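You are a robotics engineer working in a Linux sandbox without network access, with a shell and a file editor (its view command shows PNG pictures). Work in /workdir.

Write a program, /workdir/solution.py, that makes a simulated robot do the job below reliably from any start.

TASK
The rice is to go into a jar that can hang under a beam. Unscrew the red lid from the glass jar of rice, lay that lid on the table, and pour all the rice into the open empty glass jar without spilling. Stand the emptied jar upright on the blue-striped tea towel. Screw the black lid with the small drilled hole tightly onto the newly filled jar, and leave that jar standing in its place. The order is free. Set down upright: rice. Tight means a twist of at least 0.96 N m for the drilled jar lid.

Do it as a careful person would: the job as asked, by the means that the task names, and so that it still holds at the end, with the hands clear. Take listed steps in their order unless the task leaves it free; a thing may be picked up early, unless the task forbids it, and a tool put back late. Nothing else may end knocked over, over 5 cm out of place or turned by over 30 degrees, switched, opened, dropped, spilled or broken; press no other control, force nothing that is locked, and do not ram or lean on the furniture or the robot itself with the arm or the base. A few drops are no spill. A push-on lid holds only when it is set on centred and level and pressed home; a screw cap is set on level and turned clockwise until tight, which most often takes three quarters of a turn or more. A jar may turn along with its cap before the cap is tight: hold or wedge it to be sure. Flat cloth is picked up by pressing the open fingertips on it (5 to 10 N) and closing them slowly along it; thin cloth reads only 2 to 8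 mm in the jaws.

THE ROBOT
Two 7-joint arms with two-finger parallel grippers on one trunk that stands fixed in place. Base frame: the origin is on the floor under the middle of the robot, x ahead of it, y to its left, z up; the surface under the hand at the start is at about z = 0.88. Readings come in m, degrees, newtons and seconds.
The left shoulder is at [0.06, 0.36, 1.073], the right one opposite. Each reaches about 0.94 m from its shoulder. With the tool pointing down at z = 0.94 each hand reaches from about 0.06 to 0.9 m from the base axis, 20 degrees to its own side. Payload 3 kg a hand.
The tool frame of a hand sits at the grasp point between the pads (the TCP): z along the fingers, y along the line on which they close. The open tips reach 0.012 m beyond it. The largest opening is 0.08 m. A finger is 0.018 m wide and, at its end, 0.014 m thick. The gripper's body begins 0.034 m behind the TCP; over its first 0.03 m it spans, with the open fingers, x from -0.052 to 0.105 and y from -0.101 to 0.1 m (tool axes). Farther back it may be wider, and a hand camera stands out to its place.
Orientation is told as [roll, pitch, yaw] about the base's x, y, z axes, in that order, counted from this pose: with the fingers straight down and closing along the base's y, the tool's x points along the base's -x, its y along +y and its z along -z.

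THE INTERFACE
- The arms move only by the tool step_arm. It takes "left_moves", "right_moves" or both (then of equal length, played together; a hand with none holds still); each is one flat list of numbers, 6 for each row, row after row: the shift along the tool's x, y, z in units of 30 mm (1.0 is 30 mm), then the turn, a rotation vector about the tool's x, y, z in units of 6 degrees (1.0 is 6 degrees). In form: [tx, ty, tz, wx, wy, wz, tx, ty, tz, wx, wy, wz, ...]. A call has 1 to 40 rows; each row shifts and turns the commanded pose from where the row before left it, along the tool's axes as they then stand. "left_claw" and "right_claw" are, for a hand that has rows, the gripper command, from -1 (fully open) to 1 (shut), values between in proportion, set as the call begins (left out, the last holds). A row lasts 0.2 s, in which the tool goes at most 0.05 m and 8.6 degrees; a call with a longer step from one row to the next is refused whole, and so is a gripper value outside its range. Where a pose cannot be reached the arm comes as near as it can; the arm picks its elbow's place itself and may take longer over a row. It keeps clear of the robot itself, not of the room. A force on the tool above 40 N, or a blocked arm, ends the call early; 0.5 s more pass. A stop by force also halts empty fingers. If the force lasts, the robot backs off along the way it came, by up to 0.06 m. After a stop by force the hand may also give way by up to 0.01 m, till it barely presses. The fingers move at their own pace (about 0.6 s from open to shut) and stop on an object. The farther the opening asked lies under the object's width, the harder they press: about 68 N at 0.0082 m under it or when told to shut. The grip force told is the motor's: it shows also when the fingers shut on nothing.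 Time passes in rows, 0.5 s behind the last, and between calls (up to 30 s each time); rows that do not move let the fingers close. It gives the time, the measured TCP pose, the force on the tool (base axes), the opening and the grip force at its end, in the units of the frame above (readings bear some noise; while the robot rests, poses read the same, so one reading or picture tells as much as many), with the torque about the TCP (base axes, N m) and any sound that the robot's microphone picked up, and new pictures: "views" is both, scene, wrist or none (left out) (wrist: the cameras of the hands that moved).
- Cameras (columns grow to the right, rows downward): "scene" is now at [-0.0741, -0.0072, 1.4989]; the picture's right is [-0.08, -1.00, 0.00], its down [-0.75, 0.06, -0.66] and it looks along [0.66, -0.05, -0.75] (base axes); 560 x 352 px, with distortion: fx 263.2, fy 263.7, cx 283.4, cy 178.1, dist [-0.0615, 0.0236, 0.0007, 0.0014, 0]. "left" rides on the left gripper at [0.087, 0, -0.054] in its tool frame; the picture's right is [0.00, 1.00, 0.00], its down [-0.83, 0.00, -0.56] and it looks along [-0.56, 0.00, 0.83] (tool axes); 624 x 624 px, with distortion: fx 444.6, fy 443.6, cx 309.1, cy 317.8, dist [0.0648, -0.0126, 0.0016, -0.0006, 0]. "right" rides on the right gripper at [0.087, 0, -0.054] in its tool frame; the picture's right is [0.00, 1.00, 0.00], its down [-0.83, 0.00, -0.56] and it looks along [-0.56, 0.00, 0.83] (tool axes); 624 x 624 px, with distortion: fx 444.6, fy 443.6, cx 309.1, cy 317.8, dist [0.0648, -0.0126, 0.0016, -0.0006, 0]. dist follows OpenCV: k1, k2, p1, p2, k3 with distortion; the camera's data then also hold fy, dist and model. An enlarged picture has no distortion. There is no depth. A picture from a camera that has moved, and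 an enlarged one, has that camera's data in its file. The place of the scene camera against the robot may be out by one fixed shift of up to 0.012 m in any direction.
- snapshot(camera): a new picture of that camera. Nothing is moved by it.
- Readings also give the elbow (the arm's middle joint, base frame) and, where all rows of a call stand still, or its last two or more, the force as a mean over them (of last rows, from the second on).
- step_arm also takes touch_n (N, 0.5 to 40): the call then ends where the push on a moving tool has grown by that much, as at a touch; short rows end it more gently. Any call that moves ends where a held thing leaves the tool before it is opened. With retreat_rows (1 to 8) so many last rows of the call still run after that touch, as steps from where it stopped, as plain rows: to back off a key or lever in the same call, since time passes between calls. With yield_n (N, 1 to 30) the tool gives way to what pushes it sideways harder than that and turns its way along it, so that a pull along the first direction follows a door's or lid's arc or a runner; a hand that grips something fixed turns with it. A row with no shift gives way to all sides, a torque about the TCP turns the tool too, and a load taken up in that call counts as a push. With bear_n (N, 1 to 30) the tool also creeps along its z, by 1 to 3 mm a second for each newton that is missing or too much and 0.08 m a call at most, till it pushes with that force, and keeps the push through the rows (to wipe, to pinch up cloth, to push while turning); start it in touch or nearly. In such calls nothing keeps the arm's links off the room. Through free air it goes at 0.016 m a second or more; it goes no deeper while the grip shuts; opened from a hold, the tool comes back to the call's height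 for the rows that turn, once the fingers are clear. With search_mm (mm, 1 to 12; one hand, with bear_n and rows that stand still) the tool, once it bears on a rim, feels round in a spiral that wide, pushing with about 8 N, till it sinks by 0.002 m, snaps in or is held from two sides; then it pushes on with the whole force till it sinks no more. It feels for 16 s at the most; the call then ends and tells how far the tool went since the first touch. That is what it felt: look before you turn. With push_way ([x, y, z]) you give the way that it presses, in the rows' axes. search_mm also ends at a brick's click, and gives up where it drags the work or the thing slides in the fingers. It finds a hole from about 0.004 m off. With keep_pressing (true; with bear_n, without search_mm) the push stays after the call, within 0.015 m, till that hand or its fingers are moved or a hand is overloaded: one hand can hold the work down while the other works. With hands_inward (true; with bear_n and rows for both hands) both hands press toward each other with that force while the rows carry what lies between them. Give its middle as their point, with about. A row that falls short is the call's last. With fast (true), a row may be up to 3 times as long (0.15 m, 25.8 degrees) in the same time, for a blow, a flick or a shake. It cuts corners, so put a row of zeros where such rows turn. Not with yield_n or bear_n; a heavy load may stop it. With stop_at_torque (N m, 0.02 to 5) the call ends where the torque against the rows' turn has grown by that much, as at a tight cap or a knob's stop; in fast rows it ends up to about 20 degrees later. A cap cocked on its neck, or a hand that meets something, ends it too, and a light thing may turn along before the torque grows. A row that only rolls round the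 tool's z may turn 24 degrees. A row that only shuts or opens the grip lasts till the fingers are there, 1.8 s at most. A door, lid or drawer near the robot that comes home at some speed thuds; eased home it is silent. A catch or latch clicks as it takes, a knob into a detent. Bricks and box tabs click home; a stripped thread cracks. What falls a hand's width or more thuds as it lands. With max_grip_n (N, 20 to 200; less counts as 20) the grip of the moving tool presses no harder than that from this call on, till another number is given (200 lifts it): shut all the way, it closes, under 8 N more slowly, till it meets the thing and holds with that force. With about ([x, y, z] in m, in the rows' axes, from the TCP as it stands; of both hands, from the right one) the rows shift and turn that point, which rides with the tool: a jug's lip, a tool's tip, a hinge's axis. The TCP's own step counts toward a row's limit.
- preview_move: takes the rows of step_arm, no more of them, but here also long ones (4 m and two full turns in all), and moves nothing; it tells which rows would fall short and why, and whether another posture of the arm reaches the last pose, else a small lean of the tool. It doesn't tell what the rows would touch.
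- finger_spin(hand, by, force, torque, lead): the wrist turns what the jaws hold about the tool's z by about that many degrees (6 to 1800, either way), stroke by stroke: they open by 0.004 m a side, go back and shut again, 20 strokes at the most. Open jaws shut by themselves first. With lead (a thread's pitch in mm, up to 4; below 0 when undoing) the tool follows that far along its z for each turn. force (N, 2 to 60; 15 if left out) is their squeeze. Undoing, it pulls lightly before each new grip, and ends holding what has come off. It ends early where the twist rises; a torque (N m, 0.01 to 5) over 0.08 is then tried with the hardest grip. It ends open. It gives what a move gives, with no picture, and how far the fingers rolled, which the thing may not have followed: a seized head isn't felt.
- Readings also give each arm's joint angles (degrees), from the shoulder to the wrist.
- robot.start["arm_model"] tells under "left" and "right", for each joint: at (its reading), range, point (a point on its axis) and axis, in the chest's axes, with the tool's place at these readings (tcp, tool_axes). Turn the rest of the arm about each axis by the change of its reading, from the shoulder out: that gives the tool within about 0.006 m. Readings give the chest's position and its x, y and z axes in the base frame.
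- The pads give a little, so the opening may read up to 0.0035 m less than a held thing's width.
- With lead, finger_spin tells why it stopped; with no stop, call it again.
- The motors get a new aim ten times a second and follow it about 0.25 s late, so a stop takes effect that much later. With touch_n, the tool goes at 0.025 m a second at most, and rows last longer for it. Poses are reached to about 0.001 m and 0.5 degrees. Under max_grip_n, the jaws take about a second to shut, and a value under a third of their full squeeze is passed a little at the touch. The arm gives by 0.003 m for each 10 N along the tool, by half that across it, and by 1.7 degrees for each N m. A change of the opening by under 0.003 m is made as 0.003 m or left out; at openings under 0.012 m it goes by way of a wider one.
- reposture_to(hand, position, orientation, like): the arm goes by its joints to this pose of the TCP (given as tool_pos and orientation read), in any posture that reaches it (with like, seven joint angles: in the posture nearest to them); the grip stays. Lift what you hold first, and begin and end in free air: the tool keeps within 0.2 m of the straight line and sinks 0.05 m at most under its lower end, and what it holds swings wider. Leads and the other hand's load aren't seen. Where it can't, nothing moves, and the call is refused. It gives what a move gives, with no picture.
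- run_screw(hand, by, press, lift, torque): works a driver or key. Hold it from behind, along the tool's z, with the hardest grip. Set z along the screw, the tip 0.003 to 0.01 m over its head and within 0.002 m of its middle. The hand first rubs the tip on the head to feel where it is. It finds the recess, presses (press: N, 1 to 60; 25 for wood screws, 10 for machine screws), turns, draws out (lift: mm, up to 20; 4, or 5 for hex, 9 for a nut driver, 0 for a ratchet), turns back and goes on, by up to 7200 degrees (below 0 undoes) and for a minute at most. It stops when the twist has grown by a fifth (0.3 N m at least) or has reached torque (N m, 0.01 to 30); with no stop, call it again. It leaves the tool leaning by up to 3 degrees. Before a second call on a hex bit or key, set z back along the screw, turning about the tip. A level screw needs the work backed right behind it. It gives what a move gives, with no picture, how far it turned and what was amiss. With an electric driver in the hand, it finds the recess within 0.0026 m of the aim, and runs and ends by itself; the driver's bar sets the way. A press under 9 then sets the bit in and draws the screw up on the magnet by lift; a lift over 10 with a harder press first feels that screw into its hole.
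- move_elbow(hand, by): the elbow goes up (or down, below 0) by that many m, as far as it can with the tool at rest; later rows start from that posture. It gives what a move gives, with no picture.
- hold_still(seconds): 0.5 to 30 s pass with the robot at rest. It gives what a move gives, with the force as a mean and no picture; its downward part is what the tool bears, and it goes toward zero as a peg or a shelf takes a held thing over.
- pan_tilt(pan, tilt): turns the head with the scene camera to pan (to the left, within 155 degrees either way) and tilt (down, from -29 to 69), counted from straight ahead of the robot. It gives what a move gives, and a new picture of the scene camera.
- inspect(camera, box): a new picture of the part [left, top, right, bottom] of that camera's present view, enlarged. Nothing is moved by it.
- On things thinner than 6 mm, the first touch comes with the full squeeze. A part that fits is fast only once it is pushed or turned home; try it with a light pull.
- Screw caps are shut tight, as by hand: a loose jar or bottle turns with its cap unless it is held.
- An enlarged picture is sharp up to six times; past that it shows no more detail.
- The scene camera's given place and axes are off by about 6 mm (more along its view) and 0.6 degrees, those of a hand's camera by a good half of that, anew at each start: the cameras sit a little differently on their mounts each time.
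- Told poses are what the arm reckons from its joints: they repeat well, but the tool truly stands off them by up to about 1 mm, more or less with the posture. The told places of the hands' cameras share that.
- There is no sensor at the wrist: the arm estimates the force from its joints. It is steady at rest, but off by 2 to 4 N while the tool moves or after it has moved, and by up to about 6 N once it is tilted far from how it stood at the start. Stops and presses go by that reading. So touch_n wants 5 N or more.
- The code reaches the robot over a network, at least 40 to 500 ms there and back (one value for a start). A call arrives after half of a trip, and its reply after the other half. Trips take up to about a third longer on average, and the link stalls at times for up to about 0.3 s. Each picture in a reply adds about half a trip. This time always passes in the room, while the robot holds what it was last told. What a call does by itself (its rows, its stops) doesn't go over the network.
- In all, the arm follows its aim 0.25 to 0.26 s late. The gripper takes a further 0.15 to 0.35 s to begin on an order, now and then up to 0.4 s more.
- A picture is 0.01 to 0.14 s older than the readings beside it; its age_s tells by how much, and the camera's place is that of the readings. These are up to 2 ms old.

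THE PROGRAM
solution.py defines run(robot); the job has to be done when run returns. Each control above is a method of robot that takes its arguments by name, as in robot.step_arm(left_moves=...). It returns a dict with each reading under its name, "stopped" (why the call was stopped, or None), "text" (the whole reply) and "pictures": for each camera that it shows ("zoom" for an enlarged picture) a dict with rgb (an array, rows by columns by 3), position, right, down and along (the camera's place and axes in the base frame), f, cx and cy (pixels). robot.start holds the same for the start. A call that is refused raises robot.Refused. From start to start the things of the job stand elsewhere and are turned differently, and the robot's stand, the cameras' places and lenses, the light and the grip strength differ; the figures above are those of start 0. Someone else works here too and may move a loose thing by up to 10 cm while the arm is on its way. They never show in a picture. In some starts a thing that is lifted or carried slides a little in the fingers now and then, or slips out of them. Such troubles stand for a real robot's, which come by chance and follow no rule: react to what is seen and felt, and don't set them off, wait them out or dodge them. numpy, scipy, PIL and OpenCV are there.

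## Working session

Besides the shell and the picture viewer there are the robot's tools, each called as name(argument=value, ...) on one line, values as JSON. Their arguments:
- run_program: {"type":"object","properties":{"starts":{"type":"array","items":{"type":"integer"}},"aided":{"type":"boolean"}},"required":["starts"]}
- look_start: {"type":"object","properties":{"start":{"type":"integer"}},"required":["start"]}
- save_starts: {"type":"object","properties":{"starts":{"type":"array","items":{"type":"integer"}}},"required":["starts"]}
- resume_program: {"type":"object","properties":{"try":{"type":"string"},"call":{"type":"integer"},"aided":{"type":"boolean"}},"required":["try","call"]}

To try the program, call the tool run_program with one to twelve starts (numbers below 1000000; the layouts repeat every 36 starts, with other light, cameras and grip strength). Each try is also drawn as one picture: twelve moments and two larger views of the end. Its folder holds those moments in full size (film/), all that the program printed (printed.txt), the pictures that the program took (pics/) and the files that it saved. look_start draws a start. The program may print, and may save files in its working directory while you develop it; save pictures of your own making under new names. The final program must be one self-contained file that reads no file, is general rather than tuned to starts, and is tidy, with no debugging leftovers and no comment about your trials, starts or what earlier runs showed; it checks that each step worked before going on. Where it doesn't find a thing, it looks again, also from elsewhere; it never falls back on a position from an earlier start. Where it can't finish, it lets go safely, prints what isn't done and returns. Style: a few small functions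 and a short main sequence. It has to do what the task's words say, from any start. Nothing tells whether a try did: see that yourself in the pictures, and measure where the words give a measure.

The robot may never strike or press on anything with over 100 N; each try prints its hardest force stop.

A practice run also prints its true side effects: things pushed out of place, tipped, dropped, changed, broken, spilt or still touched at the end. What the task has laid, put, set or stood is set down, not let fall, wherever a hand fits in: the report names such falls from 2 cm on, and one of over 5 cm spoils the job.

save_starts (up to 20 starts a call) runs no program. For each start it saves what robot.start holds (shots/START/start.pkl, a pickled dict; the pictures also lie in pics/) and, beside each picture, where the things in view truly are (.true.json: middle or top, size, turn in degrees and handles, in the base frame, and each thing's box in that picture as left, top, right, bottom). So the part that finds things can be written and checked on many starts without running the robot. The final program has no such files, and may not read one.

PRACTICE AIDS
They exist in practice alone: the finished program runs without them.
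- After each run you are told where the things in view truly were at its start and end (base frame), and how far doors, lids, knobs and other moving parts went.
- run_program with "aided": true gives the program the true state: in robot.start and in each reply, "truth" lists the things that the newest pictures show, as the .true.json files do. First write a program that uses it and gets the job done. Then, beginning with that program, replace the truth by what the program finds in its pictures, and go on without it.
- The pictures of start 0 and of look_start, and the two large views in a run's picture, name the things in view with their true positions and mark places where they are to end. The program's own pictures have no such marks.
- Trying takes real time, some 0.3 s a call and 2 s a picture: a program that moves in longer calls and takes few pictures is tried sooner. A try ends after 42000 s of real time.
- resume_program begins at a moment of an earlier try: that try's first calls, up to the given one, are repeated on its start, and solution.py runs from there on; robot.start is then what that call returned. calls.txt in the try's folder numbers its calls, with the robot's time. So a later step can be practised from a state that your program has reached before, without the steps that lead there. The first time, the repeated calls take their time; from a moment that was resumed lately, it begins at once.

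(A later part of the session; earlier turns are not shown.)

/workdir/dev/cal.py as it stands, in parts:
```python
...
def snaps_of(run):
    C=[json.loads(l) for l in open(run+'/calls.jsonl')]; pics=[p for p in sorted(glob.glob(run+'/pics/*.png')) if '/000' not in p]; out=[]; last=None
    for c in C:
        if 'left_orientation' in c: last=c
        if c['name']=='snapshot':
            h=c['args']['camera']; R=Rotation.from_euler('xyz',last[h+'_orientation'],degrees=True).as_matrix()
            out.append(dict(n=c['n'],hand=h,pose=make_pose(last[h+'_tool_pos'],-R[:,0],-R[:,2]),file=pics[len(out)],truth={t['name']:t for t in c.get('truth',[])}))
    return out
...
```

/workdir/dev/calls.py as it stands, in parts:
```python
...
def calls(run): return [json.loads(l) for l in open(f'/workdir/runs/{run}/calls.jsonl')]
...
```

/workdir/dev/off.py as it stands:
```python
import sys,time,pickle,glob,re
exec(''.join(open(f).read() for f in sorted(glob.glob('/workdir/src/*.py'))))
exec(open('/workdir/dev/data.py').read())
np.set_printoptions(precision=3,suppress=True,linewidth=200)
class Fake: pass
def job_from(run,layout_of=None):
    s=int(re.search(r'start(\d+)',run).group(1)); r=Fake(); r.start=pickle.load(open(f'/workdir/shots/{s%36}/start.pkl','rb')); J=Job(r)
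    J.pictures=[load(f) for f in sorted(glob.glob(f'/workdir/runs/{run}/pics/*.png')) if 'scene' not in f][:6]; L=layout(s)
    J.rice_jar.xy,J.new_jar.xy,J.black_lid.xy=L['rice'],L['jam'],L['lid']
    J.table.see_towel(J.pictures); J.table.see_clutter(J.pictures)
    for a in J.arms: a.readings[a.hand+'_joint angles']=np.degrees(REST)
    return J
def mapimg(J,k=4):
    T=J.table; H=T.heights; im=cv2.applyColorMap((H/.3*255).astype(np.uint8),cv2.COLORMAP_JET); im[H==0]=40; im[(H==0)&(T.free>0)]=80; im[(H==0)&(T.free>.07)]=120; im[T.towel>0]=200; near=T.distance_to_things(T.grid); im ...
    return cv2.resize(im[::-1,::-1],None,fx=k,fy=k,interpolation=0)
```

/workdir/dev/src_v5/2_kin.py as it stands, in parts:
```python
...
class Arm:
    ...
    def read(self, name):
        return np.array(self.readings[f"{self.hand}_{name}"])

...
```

```bash
cd /workdir; python3 dev/sum.py 039 | cut -c1-170; grep -n "stand_on_towel" -A14 runs/039_start113/log.txt | cut -c1-150 | head -30; python3 dev/left.py $(cd runs; ls -d 039* 035_start9* 035_start102 035_start103) 
```

```text
== 039_start108 ['235', 't=424']
  cam ['[-0.5432  2.0953  6.    ]', '[-0.82   -0.8439 -0.    ]'] min match 0.61 errs 1 1 0 0 0 0 1 0 0 1 2 1 1 0
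  slips -2,0.0/-1,0 -2,0.0/-1,-0 -2,0.0/-1,0 -2,0.0/-2,0 -2,0.0/-1,-0 -2,0.0/-1,0 -2,0.0/-1,0
   217 t=394    right [0.2279, -0.087, 1.0078] F [-2.3, 0.4, 0.7] Tz -0.02 0.54 w 0.0681 g 67.5 ight hand): the torque grew by the amount asked; the commanded pose is now
   225 t=409    moved jam jar [0.232, -0.091, 0.942] tilt 0 FREE (was [0.226, -0.092, 0.942])
   225 t=409    moved drilled jar lid [0.232, -0.091, 1.001] tilt 0 FREE (was [0.226, -0.092, 1.001])
== 039_start109 ['264', 't=559']
  cam ['[-2.0133  2.6404  6.    ]', '[-1.2806 -0.162   6.    ]'] min match 0.54 errs 0 0 0 2 1 0 1 1 0 0 1 2 3 1 2 1
  slips -2,0.0/-1,0 -2,0.0/-1,-0 -2,0.0/-1,0 -2,0.0/-1,-0 -2,0.0/-1,-0 0,0.0/-1,0 -2,0.0/-1,0
   84 t=146 shift rice jar  
   246 t=527    right [0.3418, -0.0957, 1.0075] F [-0.3, 0.2, 2.2] Tz -0.14 -0.22 w 0.0664 g 63.1 ight hand): the torque grew by the amount asked; the commanded pose is n
   254 t=544    moved jam jar [0.336, -0.09, 0.942] tilt 0 FREE (was [0.343, -0.091, 0.943])
   254 t=544    moved drilled jar lid [0.336, -0.09, 1.001] tilt 0 FREE (was [0.343, -0.091, 1.001])
== 039_start110 ['255', 't=540']
  cam ['[-6.0403 -5.3284  6.    ]', '[ 1.4151 -4.1557  2.    ]'] min match 0.61 errs 1 1 1 1 1 1 1 3 2 1 1 1 3 1 1 1
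  slips -2,0.0/-1,-1 -2,0.0/-1,-0 -2,0.0/-1,0 -2,0.0/-1,0 -2,0.0/-1,0 -2,0.0/-1,0 -2,0.0/-1,-0
   80 t=137 shift rice jar  
   239 t=512    right [0.4307, 0.0112, 1.0074] F [-2.0, 1.7, 3.4] Tz -0.35 0.35 w 0.0681 g 68.4 ight hand): the torque grew by the amount asked; the commanded pose is now
== 039_start111 ['235', 't=433']
  cam ['[ 1.2485 -0.5973 -2.    ]', '[ 2.0139 -1.536  -0.    ]'] min match 0.65 errs 1 1 1 1 1 1 0 0 1 1 3 1 1 1
  slips 0,0.0/-1,-1 0,0.0/-1,0 0,0.0/-0,-0 0,0.0/-0,0 0,0.0/-0,0 0,0.0/-1,-0 0,0.0/-1,0
   221 t=411    right [0.6598, -0.1062, 1.0075] F [-3.5, -3.8, 0.3] Tz 0.1 0.0 w 0.068 g 68.2 ight hand): the torque grew by the amount asked; the commanded pose is now t
== 039_start112 ['227', 't=513']
  cam ['[ 3.9689 -1.5466 -4.    ]', '[ 1.9176 -3.6734 -2.    ]'] min match 0.65 errs 1 1 1 1 1 1 1 1 0 2 3 0 1 1
  slips 0,0.0/-1,-1 -2,0.0/-1,-0 0,0.0/-0,0 0,0.0/-0,-0 0,0.0/-0,0 0,0.0/0,0 0,0.0/0,0
   210 t=477    left [0.2791, -0.1763, 1.0071] F [0.5, 3.1, 0.8] Tz -0.23 0.31 w 0.0664 g 62.0 eft hand): the torque grew by the amount asked; the commanded pose is now t
== 039_start113 ['277', 't=517']
  cam ['[-2.1569  1.0803  2.    ]', '[ 3.5415  0.4887 -4.    ]'] min match 0.51 errs 1 2 1 1 1 1 1 1 1 0 2 0 1 2 1
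  slips 0,0.0/0,0 0,0.0/-0,0 0,0.0/-0,-0 0,0.0/-1,0 0,0.0/-1,-0 0,0.0/-0,0 0,0.0/-1,-0
   154 t=281   !! carry there is no clear way to set the rice jar down 
   154 t=281   !! stand_on_towel there is no clear way to set the rice jar down 
   182 t=329 shift rice jar  
   259 t=486    right [0.4185, -0.0157, 1.0074] F [-3.3, -1.2, 0.7] Tz 0.0 0.43 w 0.068 g 68.0 ight hand): the torque grew by the amount asked; the commanded pose is now 
== 039_start114 ['229', 't=483']
  cam ['[ 4.7194  2.1637 -6.    ]', '[-3.631  -1.6377 -0.    ]'] min match 0.61 errs 0 1 0 0 1 1 2 1 0 2 2 1 1 0
  slips -2,0.0/-1,0 -2,0.0/-1,0 -2,0.0/0,-0 -2,0.0/-0,0 -2,0.0/-1,-0 0,0.0/0,0 0,0.0/-1,-1
   213 t=452    right [0.3384, 0.0075, 1.0069] F [2.1, 2.6, -1.5] Tz -0.02 0.04 w 0.0674 g 68.2 ight hand): the torque grew by the amount asked; the commanded pose is now
== 039_start115 ['232', 't=495']
  cam ['[1.9148 3.9238 2.    ]', '[ 2.3366  2.8315 -8.    ]'] min match 0.5 errs 2 1 1 1 1 1 2 1 1 2 2 1 1 2
  slips -2,0.0/-1,-0 -2,0.0/-1,0 -2,0.0/-2,-0 -2,0.0/-1,0 -2,0.0/-2,0 -2,0.0/-1,0 -2,0.0/-1,-0
   217 t=463    right [0.573, -0.0092, 1.0075] F [-1.9, -0.5, 0.4] Tz -0.02 0.66 w 0.0682 g 67.9 ight hand): the torque grew by the amount asked; the commanded pose is no
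45:152 t=278 stand_on_towel
46-154 t=281 carry left 
47-154 t=281   !! carry there is no clear way to set the rice jar down 
48:154 t=281   !! stand_on_towel there is no clear way to set the rice jar down 
49-154 t=281 withdraw
50-154 t=281 carry left 
51-155 t=284 set_down left
52-156 t=289    left {'touch_n': 6} [0.3102, 0.0601, 0.942] F [0.7, -4.3, -0.1] Tz 0.59 -0.19 w 0.0684 g 67.7 eft hand): the force on the tool changed
53:162 t=302 stand_on_towel
54-162 t=302 survey
55-162 t=302 withdraw
56-182 t=329 shift rice jar  
57-187 t=342 pick left rice jar 
58-188 t=342   look left rice jar [0.3126 0.0616] shift 1.6 match 0.61 err [-1.4 -0.4] tool [ 1.  -1.1]
59-190 t=347    left {'touch_n': 8} [0.3124, 0.0624, 0.9977] F [-0.3, -1.5, 1.3] Tz 0.24 -0.14 w 0.0802 g 0.2 
60-191 t=349 carry left 
61-192 t=354    moved rice jar [0.582, 0.251, 0.98] tilt 0  in left [-2  0 56]
62-192 t=354 set_down left
63-193 t=358    left {'touch_n': 6} [0.5802, 0.2505, 0.9986] F [0.8, -0.5, -0.1] Tz 0.09 -0.19 w 0.0646 g 67.5 eft hand): the force on the tool change
64-195 t=363 check rice jar
65-201 t=370   look left rice jar [0.5812 0.25  ] shift 1.1 match 0.69 err [-0.8 -0. ] tool [-0.4 -0.7]
66-203 t=370 set_lid_on
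67-203 t=370 is_capped second jar black lid
```

View /workdir/dev/v.png

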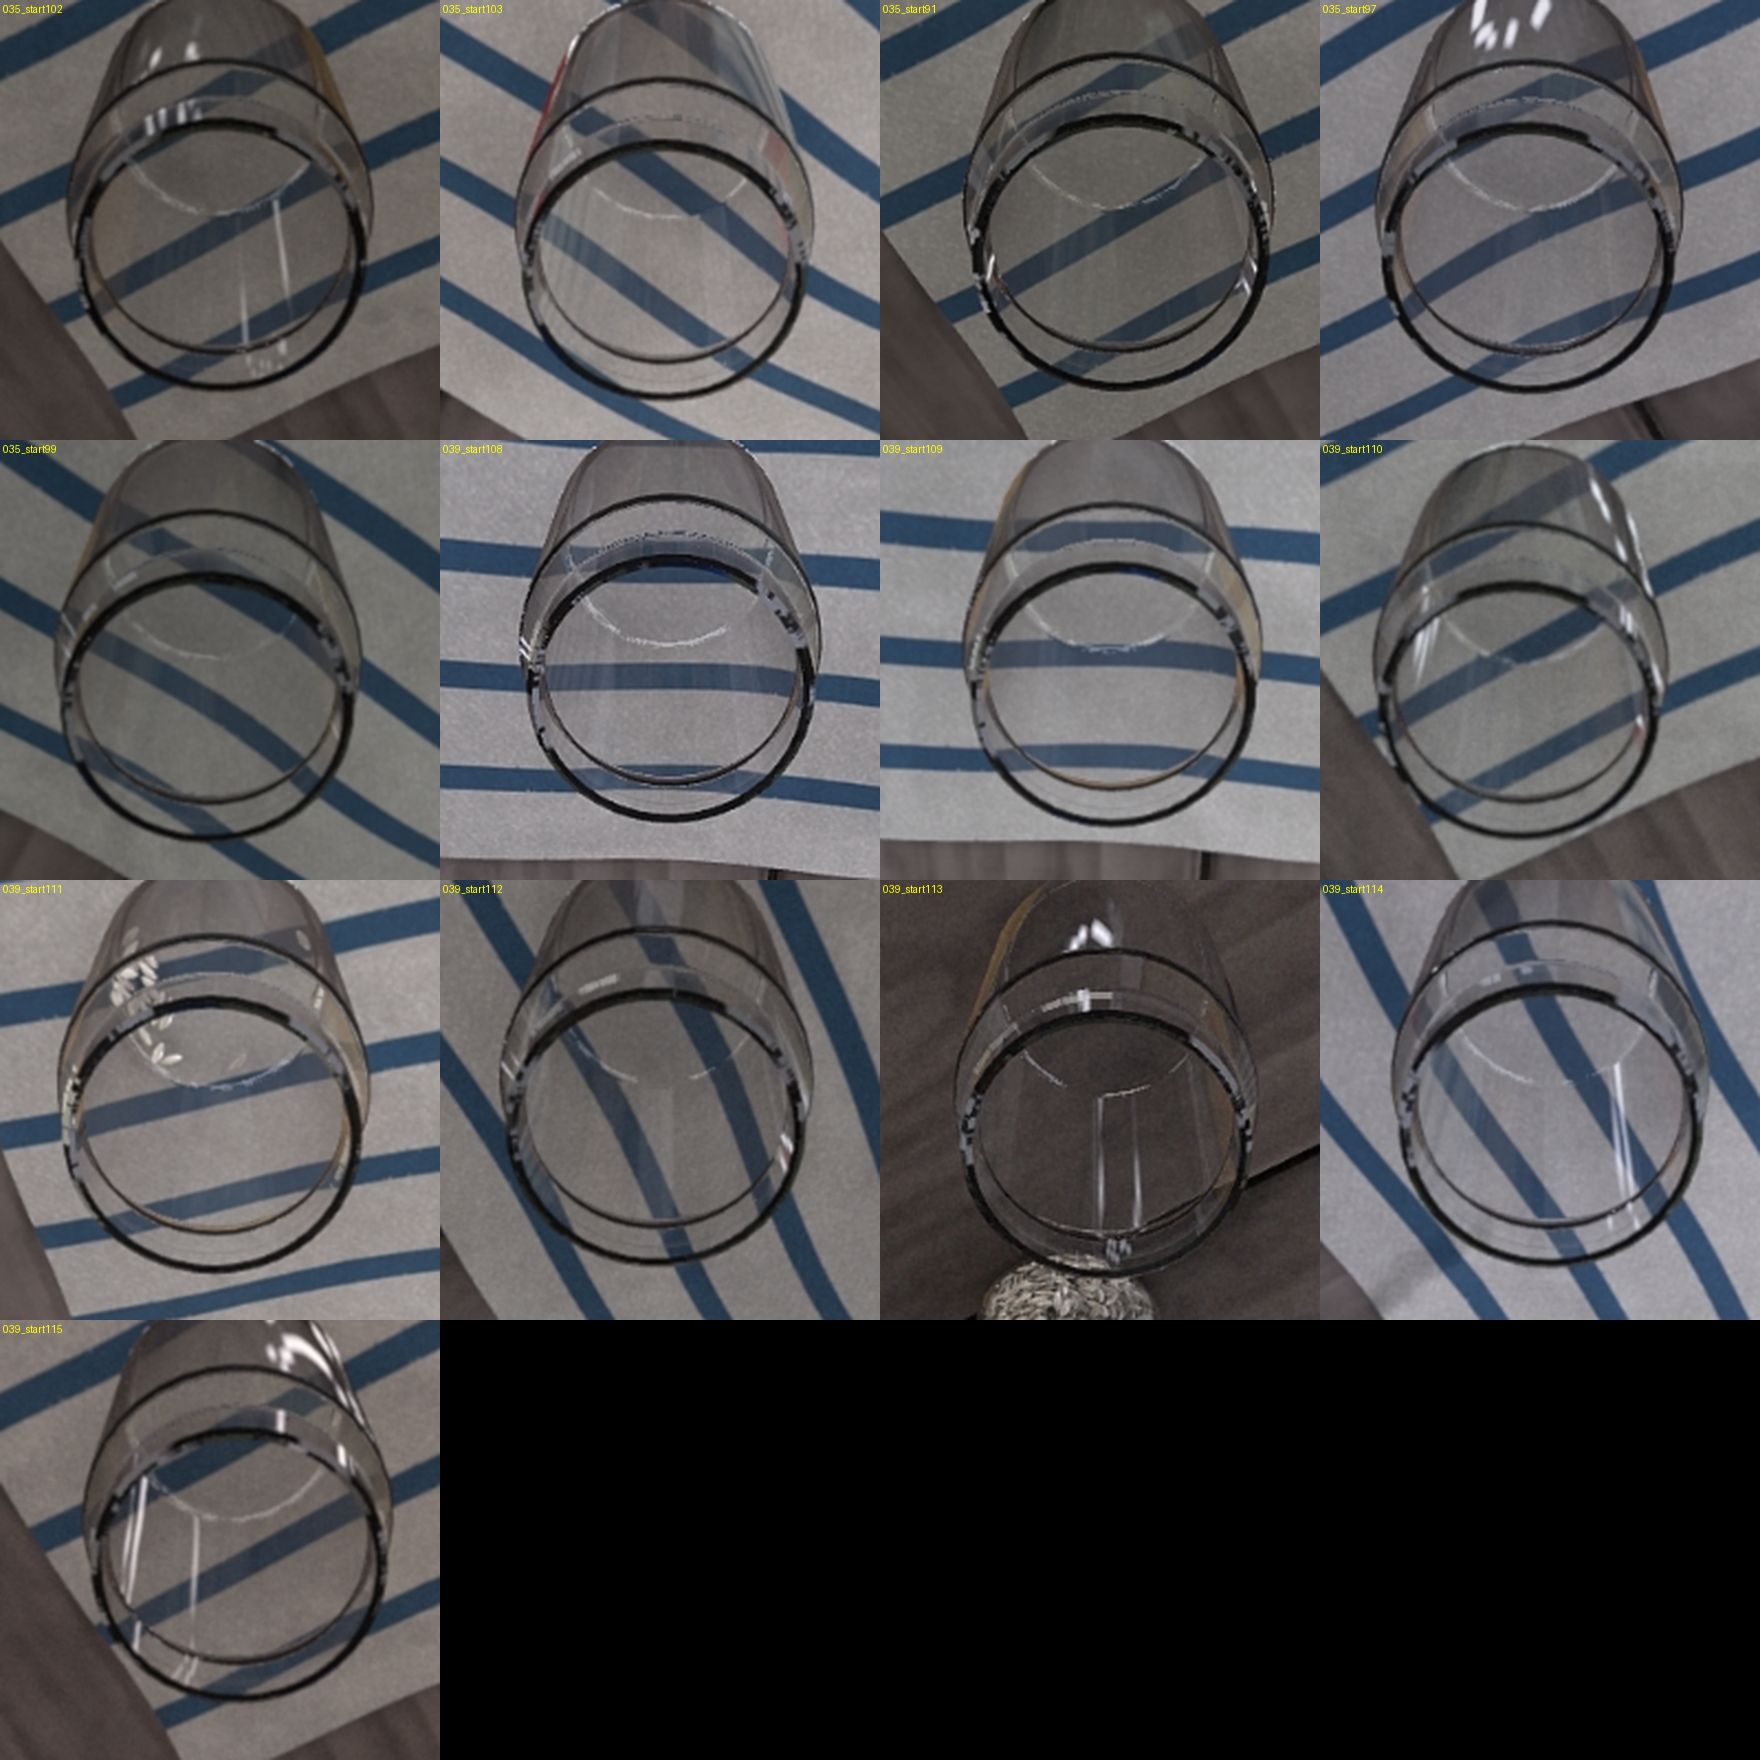

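```bash
cd /workdir; python3 - <<'E'
exec(open('/workdir/dev/cal.py').read().rsplit("if __name__",1)[0])
run='runs/039_start111'; S=snaps_of(run); log=open(run+'/log.txt').read()
ns=[int(m[1]) for m in re.finditer(r'^(\d+) t=\d+ +slip',log,re.M)]
C=[json.loads(l) for l in open(run+'/calls.jsonl')]
for c in C[ns[-3]:ns[-1]+6]:
    T={t['name']:t for t in c.get('truth',[])}
    print(c['n'],c['name'],c.get('t'),T.get('rice jar',{}).get('tilt'),{k:v for k,v in T.get('rice jar',{}).items() if k not in('name','box','centre','tilt','size','yaw')} if c['n']==ns[-1] else '')
fs=[x['file'] for x in S if x['n'] in ns[-3:]]
from PIL import Image
o=Image.new('RGB',(520*3,520))
for i,f in enumerate(fs): o.paste(Image.open(f).resize((520,520)),(i*520,0))
o.save('dev/v.png')
for run,a in(('039_start108',212),('039_start109',241)):
  C=[json.loads(l) for l in open('runs/'+run+'/calls.jsonl')]
  for c in C[a:a+15]:
    T={t['name']:t for t in c.get('truth',[])}
    if 'left_tool_pos' in c: print(c['n'],c['name'][:6],[k for k in c['args'] if 'moves' in k or 'claw' in k],c['left_tool_pos'],c['left_contact_force'],c['left_width'],T.get('jam jar',{}).get('centre'))
E
```

```text
149 step_arm 257.6 135 
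150 snapshot None 135 
151 step_arm 261.4 150 
152 snapshot None 150 {'foot_top_z': [1.012, 1.169]}
153 step_arm 265.2 165 
154 hold_still 267.2 165 
155 step_arm 275.2 0 
156 snapshot None 0 
157 reposture_to 277.3 0 
158 reposture_to 278.9 0 
213 step_a ['right_moves', 'right_claw'] [0.2316, -0.0862, 0.9422] [-3.2, -1.6, -0.2] 0.0703 [0.227, -0.088, 0.943]
214 step_a ['right_moves'] [0.2317, -0.0862, 0.9422] [-1.8, -1.2, -0.5] 0.0703 [0.227, -0.088, 0.943]
215 step_a ['right_moves'] [0.2317, -0.0862, 0.9422] [-1.4, -1.3, -0.3] 0.0703 [0.227, -0.088, 0.943]
216 step_a ['right_moves', 'right_claw'] [0.232, -0.0863, 0.9422] [-1.0, -1.9, -0.3] 0.0703 [0.227, -0.088, 0.943]
217 step_a ['right_moves'] [0.2315, -0.0858, 0.9423] [-2.2, 0.5, 0.7] 0.0703 [0.227, -0.087, 0.943]
218 step_a ['right_moves', 'right_claw'] [0.2315, -0.0858, 0.9423] [-1.8, -0.2, 0.4] 0.0703 [0.227, -0.087, 0.943]
219 step_a ['right_moves'] [0.2315, -0.0857, 0.9423] [-1.8, 0.3, -0.7] 0.0703 [0.227, -0.087, 0.943]
220 repost [] [0.2314, -0.0858, 0.9423] [-1.9, 0.3, -0.4] 0.0703 [0.227, -0.087, 0.943]
221 repost [] [0.2314, -0.0859, 0.9423] [-1.7, 1.4, 0.3] 0.0703 [0.227, -0.087, 0.943]
222 repost [] [0.2314, -0.0858, 0.9423] [-2.7, 1.9, 2.2] 0.0703 [0.227, -0.087, 0.943]
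223 repost [] [0.2314, -0.0859, 0.9423] [-1.5, 0.4, 0.2] 0.0703 [0.227, -0.087, 0.943]
224 step_a ['left_moves', 'left_claw'] [0.2315, -0.086, 0.9423] [-1.3, -0.9, 0.1] 0.0799 [0.226, -0.092, 0.942]
225 step_a ['left_moves'] [0.2997, -0.0706, 1.1002] [-0.9, -0.6, 0.2] 0.0799 [0.232, -0.091, 0.942]
226 repost [] [0.4394, 0.0263, 1.2741] [0.4, 2.1, 0.4] 0.0799 [0.232, -0.091, 0.942]
227 repost [] [0.4236, 0.1692, 1.5148] [0.4, 0.7, 0.2] 0.0799 [0.232, -0.091, 0.942]
242 step_a ['right_moves', 'right_claw'] [0.3372, -0.0959, 0.9409] [-0.3, -1.3, -1.9] 0.0694 [0.343, -0.096, 0.943]
243 step_a ['right_moves'] [0.3373, -0.0959, 0.9409] [-0.2, -1.6, -2.1] 0.0694 [0.343, -0.096, 0.943]
244 step_a ['right_moves'] [0.3373, -0.0959, 0.9409] [-0.1, -0.9, -2.0] 0.0694 [0.343, -0.096, 0.943]
245 step_a ['right_moves', 'right_claw'] [0.3373, -0.0956, 0.9408] [0.4, -0.2, -2.6] 0.0694 [0.343, -0.096, 0.943]
246 step_a ['right_moves'] [0.337, -0.0957, 0.9408] [1.2, -1.1, -2.5] 0.0694 [0.343, -0.096, 0.943]
247 step_a ['right_moves', 'right_claw'] [0.337, -0.0956, 0.9408] [0.0, -0.9, -2.8] 0.0694 [0.342, -0.096, 0.943]
248 step_a ['right_moves'] [0.3369, -0.0955, 0.9408] [1.0, -1.1, -2.3] 0.0694 [0.342, -0.096, 0.943]
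249 repost [] [0.337, -0.0955, 0.9408] [1.5, 1.3, -1.4] 0.0694 [0.343, -0.096, 0.943]
250 repost [] [0.337, -0.0954, 0.9408] [1.9, 0.6, -2.2] 0.0694 [0.343, -0.096, 0.943]
251 repost [] [0.337, -0.0954, 0.9409] [0.4, -0.7, -1.5] 0.0694 [0.343, -0.096, 0.943]
252 repost [] [0.3369, -0.0954, 0.9409] [1.1, 0.0, -2.4] 0.0694 [0.342, -0.096, 0.943]
253 step_a ['left_moves', 'left_claw'] [0.3367, -0.0952, 0.941] [1.2, 0.2, -2.1] 0.0801 [0.343, -0.091, 0.943]
254 step_a ['left_moves'] [0.2664, -0.0929, 1.0996] [0.7, -1.1, -2.2] 0.0801 [0.336, -0.09, 0.942]
255 repost [] [0.432, 0.0533, 1.3505] [1.3, -0.1, -2.5] 0.0801 [0.336, -0.09, 0.942]
256 repost [] [0.3942, 0.2788, 1.5767] [2.3, 0.1, -2.2] 0.0801 [0.336, -0.09, 0.942]
```

View /workdir/dev/v.png

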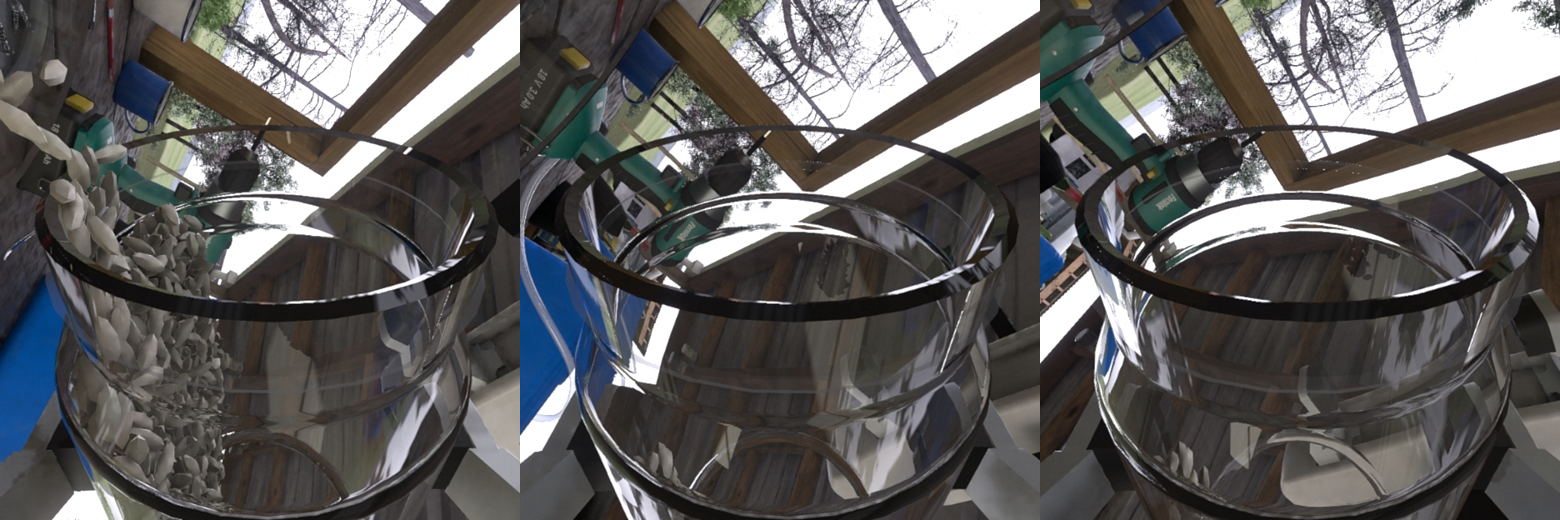

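```bash
cd /workdir; cat src/1_base.py
```

```text
"""Refill the rice into the empty jar, close that jar and stand the emptied one on the towel.

One hand holds a jar from the side while the other looks and works from above.
Poses are 4x4 matrices in the base frame, heights are counted from the table top,
and headings are degrees about the vertical.
"""
import contextlib
import copy
import itertools
import warnings
from collections import namedtuple
from dataclasses import dataclass

import cv2
import numpy as np
from scipy import ndimage
from scipy.spatial.distance import cdist
from scipy.spatial.transform import Rotation

TABLE = 0.88
JAR_RADIUS, JAR_HEIGHT, RIM_RADIUS = 0.036, 0.125, 0.030
LID_RADIUS, LID_HEIGHT, CLOSED_HEIGHT = 0.0335, 0.011, 0.127
HOLD_HEIGHT = 0.062     # where the side hand takes a jar
HOLD_SHORT = 0.004      # its TCP stays this far short of the jar's axis
LOOK_HEIGHT = 0.14      # TCP over a thing while the hand camera measures it
STANDOFF = 0.07         # the side hand comes down this far behind a jar
CARRY_LIFT = 0.04
OVER_JARS = 0.185       # TCP height at which a carried lid clears the jars and the side hand
LOWEST = 0.014          # TCP height that keeps the fingertips just off the table
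TILTS = list(range(0, 166, 15))
LAST_LOOK = 5           # so many of those tilts are safe before the rice runs
LID_GRIP = 0.128        # TCP height for twisting a lid on a jar
SEATED = 0.1355         # TCP height under which a carried lid has sunk over the neck
EASY_PLACE = (0.42, -0.1)
ATTEMPTS = 5
STROKE = 28             # degrees each way that the two hands leave each other for twisting
SURE = 0.44             # the likeness from which a thing counts as seen
TIGHT = 1.4             # N m, with a reserve over the 0.96 asked
REST = np.radians([-25, -12, 0, 92, 0, 100, -115])      # hand high at its side, camera looking inward
LOOKOUTS = np.radians([[50, -46, 0, 116, 0, 110, 50], [35, -15, 0, 92, 0, 105, 5]])
UP = np.array([0.0, 0.0, 1.0])


class Trouble(Exception):
    """A step did not work."""


@dataclass(eq=False)
class Thing:
    """A jar or lid, told by its round top."""
    name: str
    colour: str             # "red", "black" or "glass"
    top: float
    xy: np.ndarray = None   # None while it does not stand on the table
    fell: bool = False      # a lid that fell may lie either way up


# ---------------------------------------------------------------- poses

def towards(heading):
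    return np.array([np.cos(np.radians(heading)), np.sin(np.radians(heading)), 0.0])


def heading_of(way):
    return np.degrees(np.arctan2(way[1], way[0]))


def make_pose(position, x, z):
    return np.vstack([np.column_stack([x, np.cross(z, x), z, position]), [0, 0, 0, 1]])


def rim_points(xy, height, count):
    return np.array([[*xy, TABLE + height] + RIM_RADIUS * towards(360 * i / count) for i in range(count)])


def from_above(xy, height, heading):
    """Fingers down, with the hand camera on the side of the heading."""
    return make_pose([*xy, TABLE + height], towards(heading), -UP)


def from_side(xy, heading, lift=0.0, back=0.0):
    """Fingers level along the heading, camera on top, round a jar at xy."""
    way = towards(heading)
    return make_pose([*xy, TABLE + HOLD_HEIGHT + lift] - (HOLD_SHORT + back) * way, UP, way)


def shifted(pose, by):
    moved = pose.copy()
    moved[:3, 3] += by
    return moved


def advanced(pose, by):
    return shifted(pose, by * pose[:3, 2])


def height_of(pose):
    return pose[2, 3] - TABLE


def at_height(pose, height):
    return shifted(pose, (height - height_of(pose)) * UP)


def placed(pose, xy, height, turn):
    """The pose turned about the vertical and brought to another place."""
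    spin = Rotation.from_euler("z", turn, degrees=True).as_matrix()
    return make_pose([*xy, TABLE + height], spin @ pose[:3, 0], spin @ pose[:3, 2])


def drawing_back(pose):
    """Poses that take an open hand off a thing: back along the fingers, then up."""
    back = advanced(pose, -STANDOFF)
    return [back, at_height(back, max(height_of(back) + 0.07, 0.22))]


def looking_round(pose):
    """Poses that show the thing under a hand from other sides and from farther back."""
    turned = [placed(pose, pose[:2, 3], height_of(pose), turn) for turn in (60, -60, 0)]
    return [*turned, shifted(pose, 0.12 * pose[:3, 0])]


def pouring(xy, heading, side, tilt):
    """Side hand rolled so that its jar tips into the jar at xy."""
    way, angle = towards(heading + 90 * side), np.radians(tilt)
    before = np.interp(tilt, [0, 45, 75, 135, 165], [0.075, 0.035, 0.016, 0.014, 0.02])
    over = np.interp(tilt, [0, 45, 75, 105, 135, 165], [CARRY_LIFT, 0.035, 0.018, 0.009, 0.009, 0.022])
    axis = UP * np.cos(angle) + way * np.sin(angle)
    to_lip = (JAR_HEIGHT - HOLD_HEIGHT) * axis + LID_RADIUS * (way * np.cos(angle) - UP * np.sin(angle))
    lip = [*xy, TABLE + JAR_HEIGHT + over] - before * way
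    return make_pose(lip - to_lip - HOLD_SHORT * towards(heading), axis, towards(heading))


def tipping(pose, xy, tilts):
    """Pouring poses at these tilts for a hand that has come beside the jar at xy."""
    side = -np.sign(pose[:2, 1] @ (xy - pose[:2, 3]))
    return np.array([pouring(xy, heading_of(pose[:3, 2]), side, tilt) for tilt in tilts])


def spin_between(first, last):
    return Rotation.from_matrix(last[..., :3, :3] @ np.swapaxes(first[..., :3, :3], -1, -2)).as_rotvec()


def blend(first, last, share):
    """The pose, or poses, that share of the way from first to last."""
    poses = first + share * (last - first)
    poses[..., :3, :3] = Rotation.from_rotvec(share * spin_between(first, last)).as_matrix() @ first[..., :3, :3]
    return poses


def shares(first, last, reach, turn):
    """Even shares of the way from first to last, in steps of at most reach m and turn degrees."""
    length = np.linalg.norm((last - first)[..., :3, 3], axis=-1).max()
    angle = np.degrees(np.linalg.norm(spin_between(first, last), axis=-1).max())
    count = int(max(length / reach, angle / turn)) + 1
    return np.arange(1, count + 1) / count


def unlike(poses, pose):
    """How much some poses differ from one; 1 stands for about 0.07 m or 40 degrees."""
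    return np.linalg.norm((poses - pose) * [1, 1, 1, 15], axis=(-2, -1))


def ways(first, last):
    """Legs that rise, cross over and sink to the last pose: straight, round either side, or higher up."""
    across = towards(heading_of((last - first)[:3, 3]) + 90)
    for aside, higher in ((0, 0), (-0.12, 0), (0.12, 0), (0, 0.11)):
        start, end = (at_height(pose, max(height_of(first), height_of(last)) + higher) for pose in (first, last))
        yield [start, *(shifted(blend(start, end, share), aside * across) for share in (0.3, 0.7)), end, last]
```

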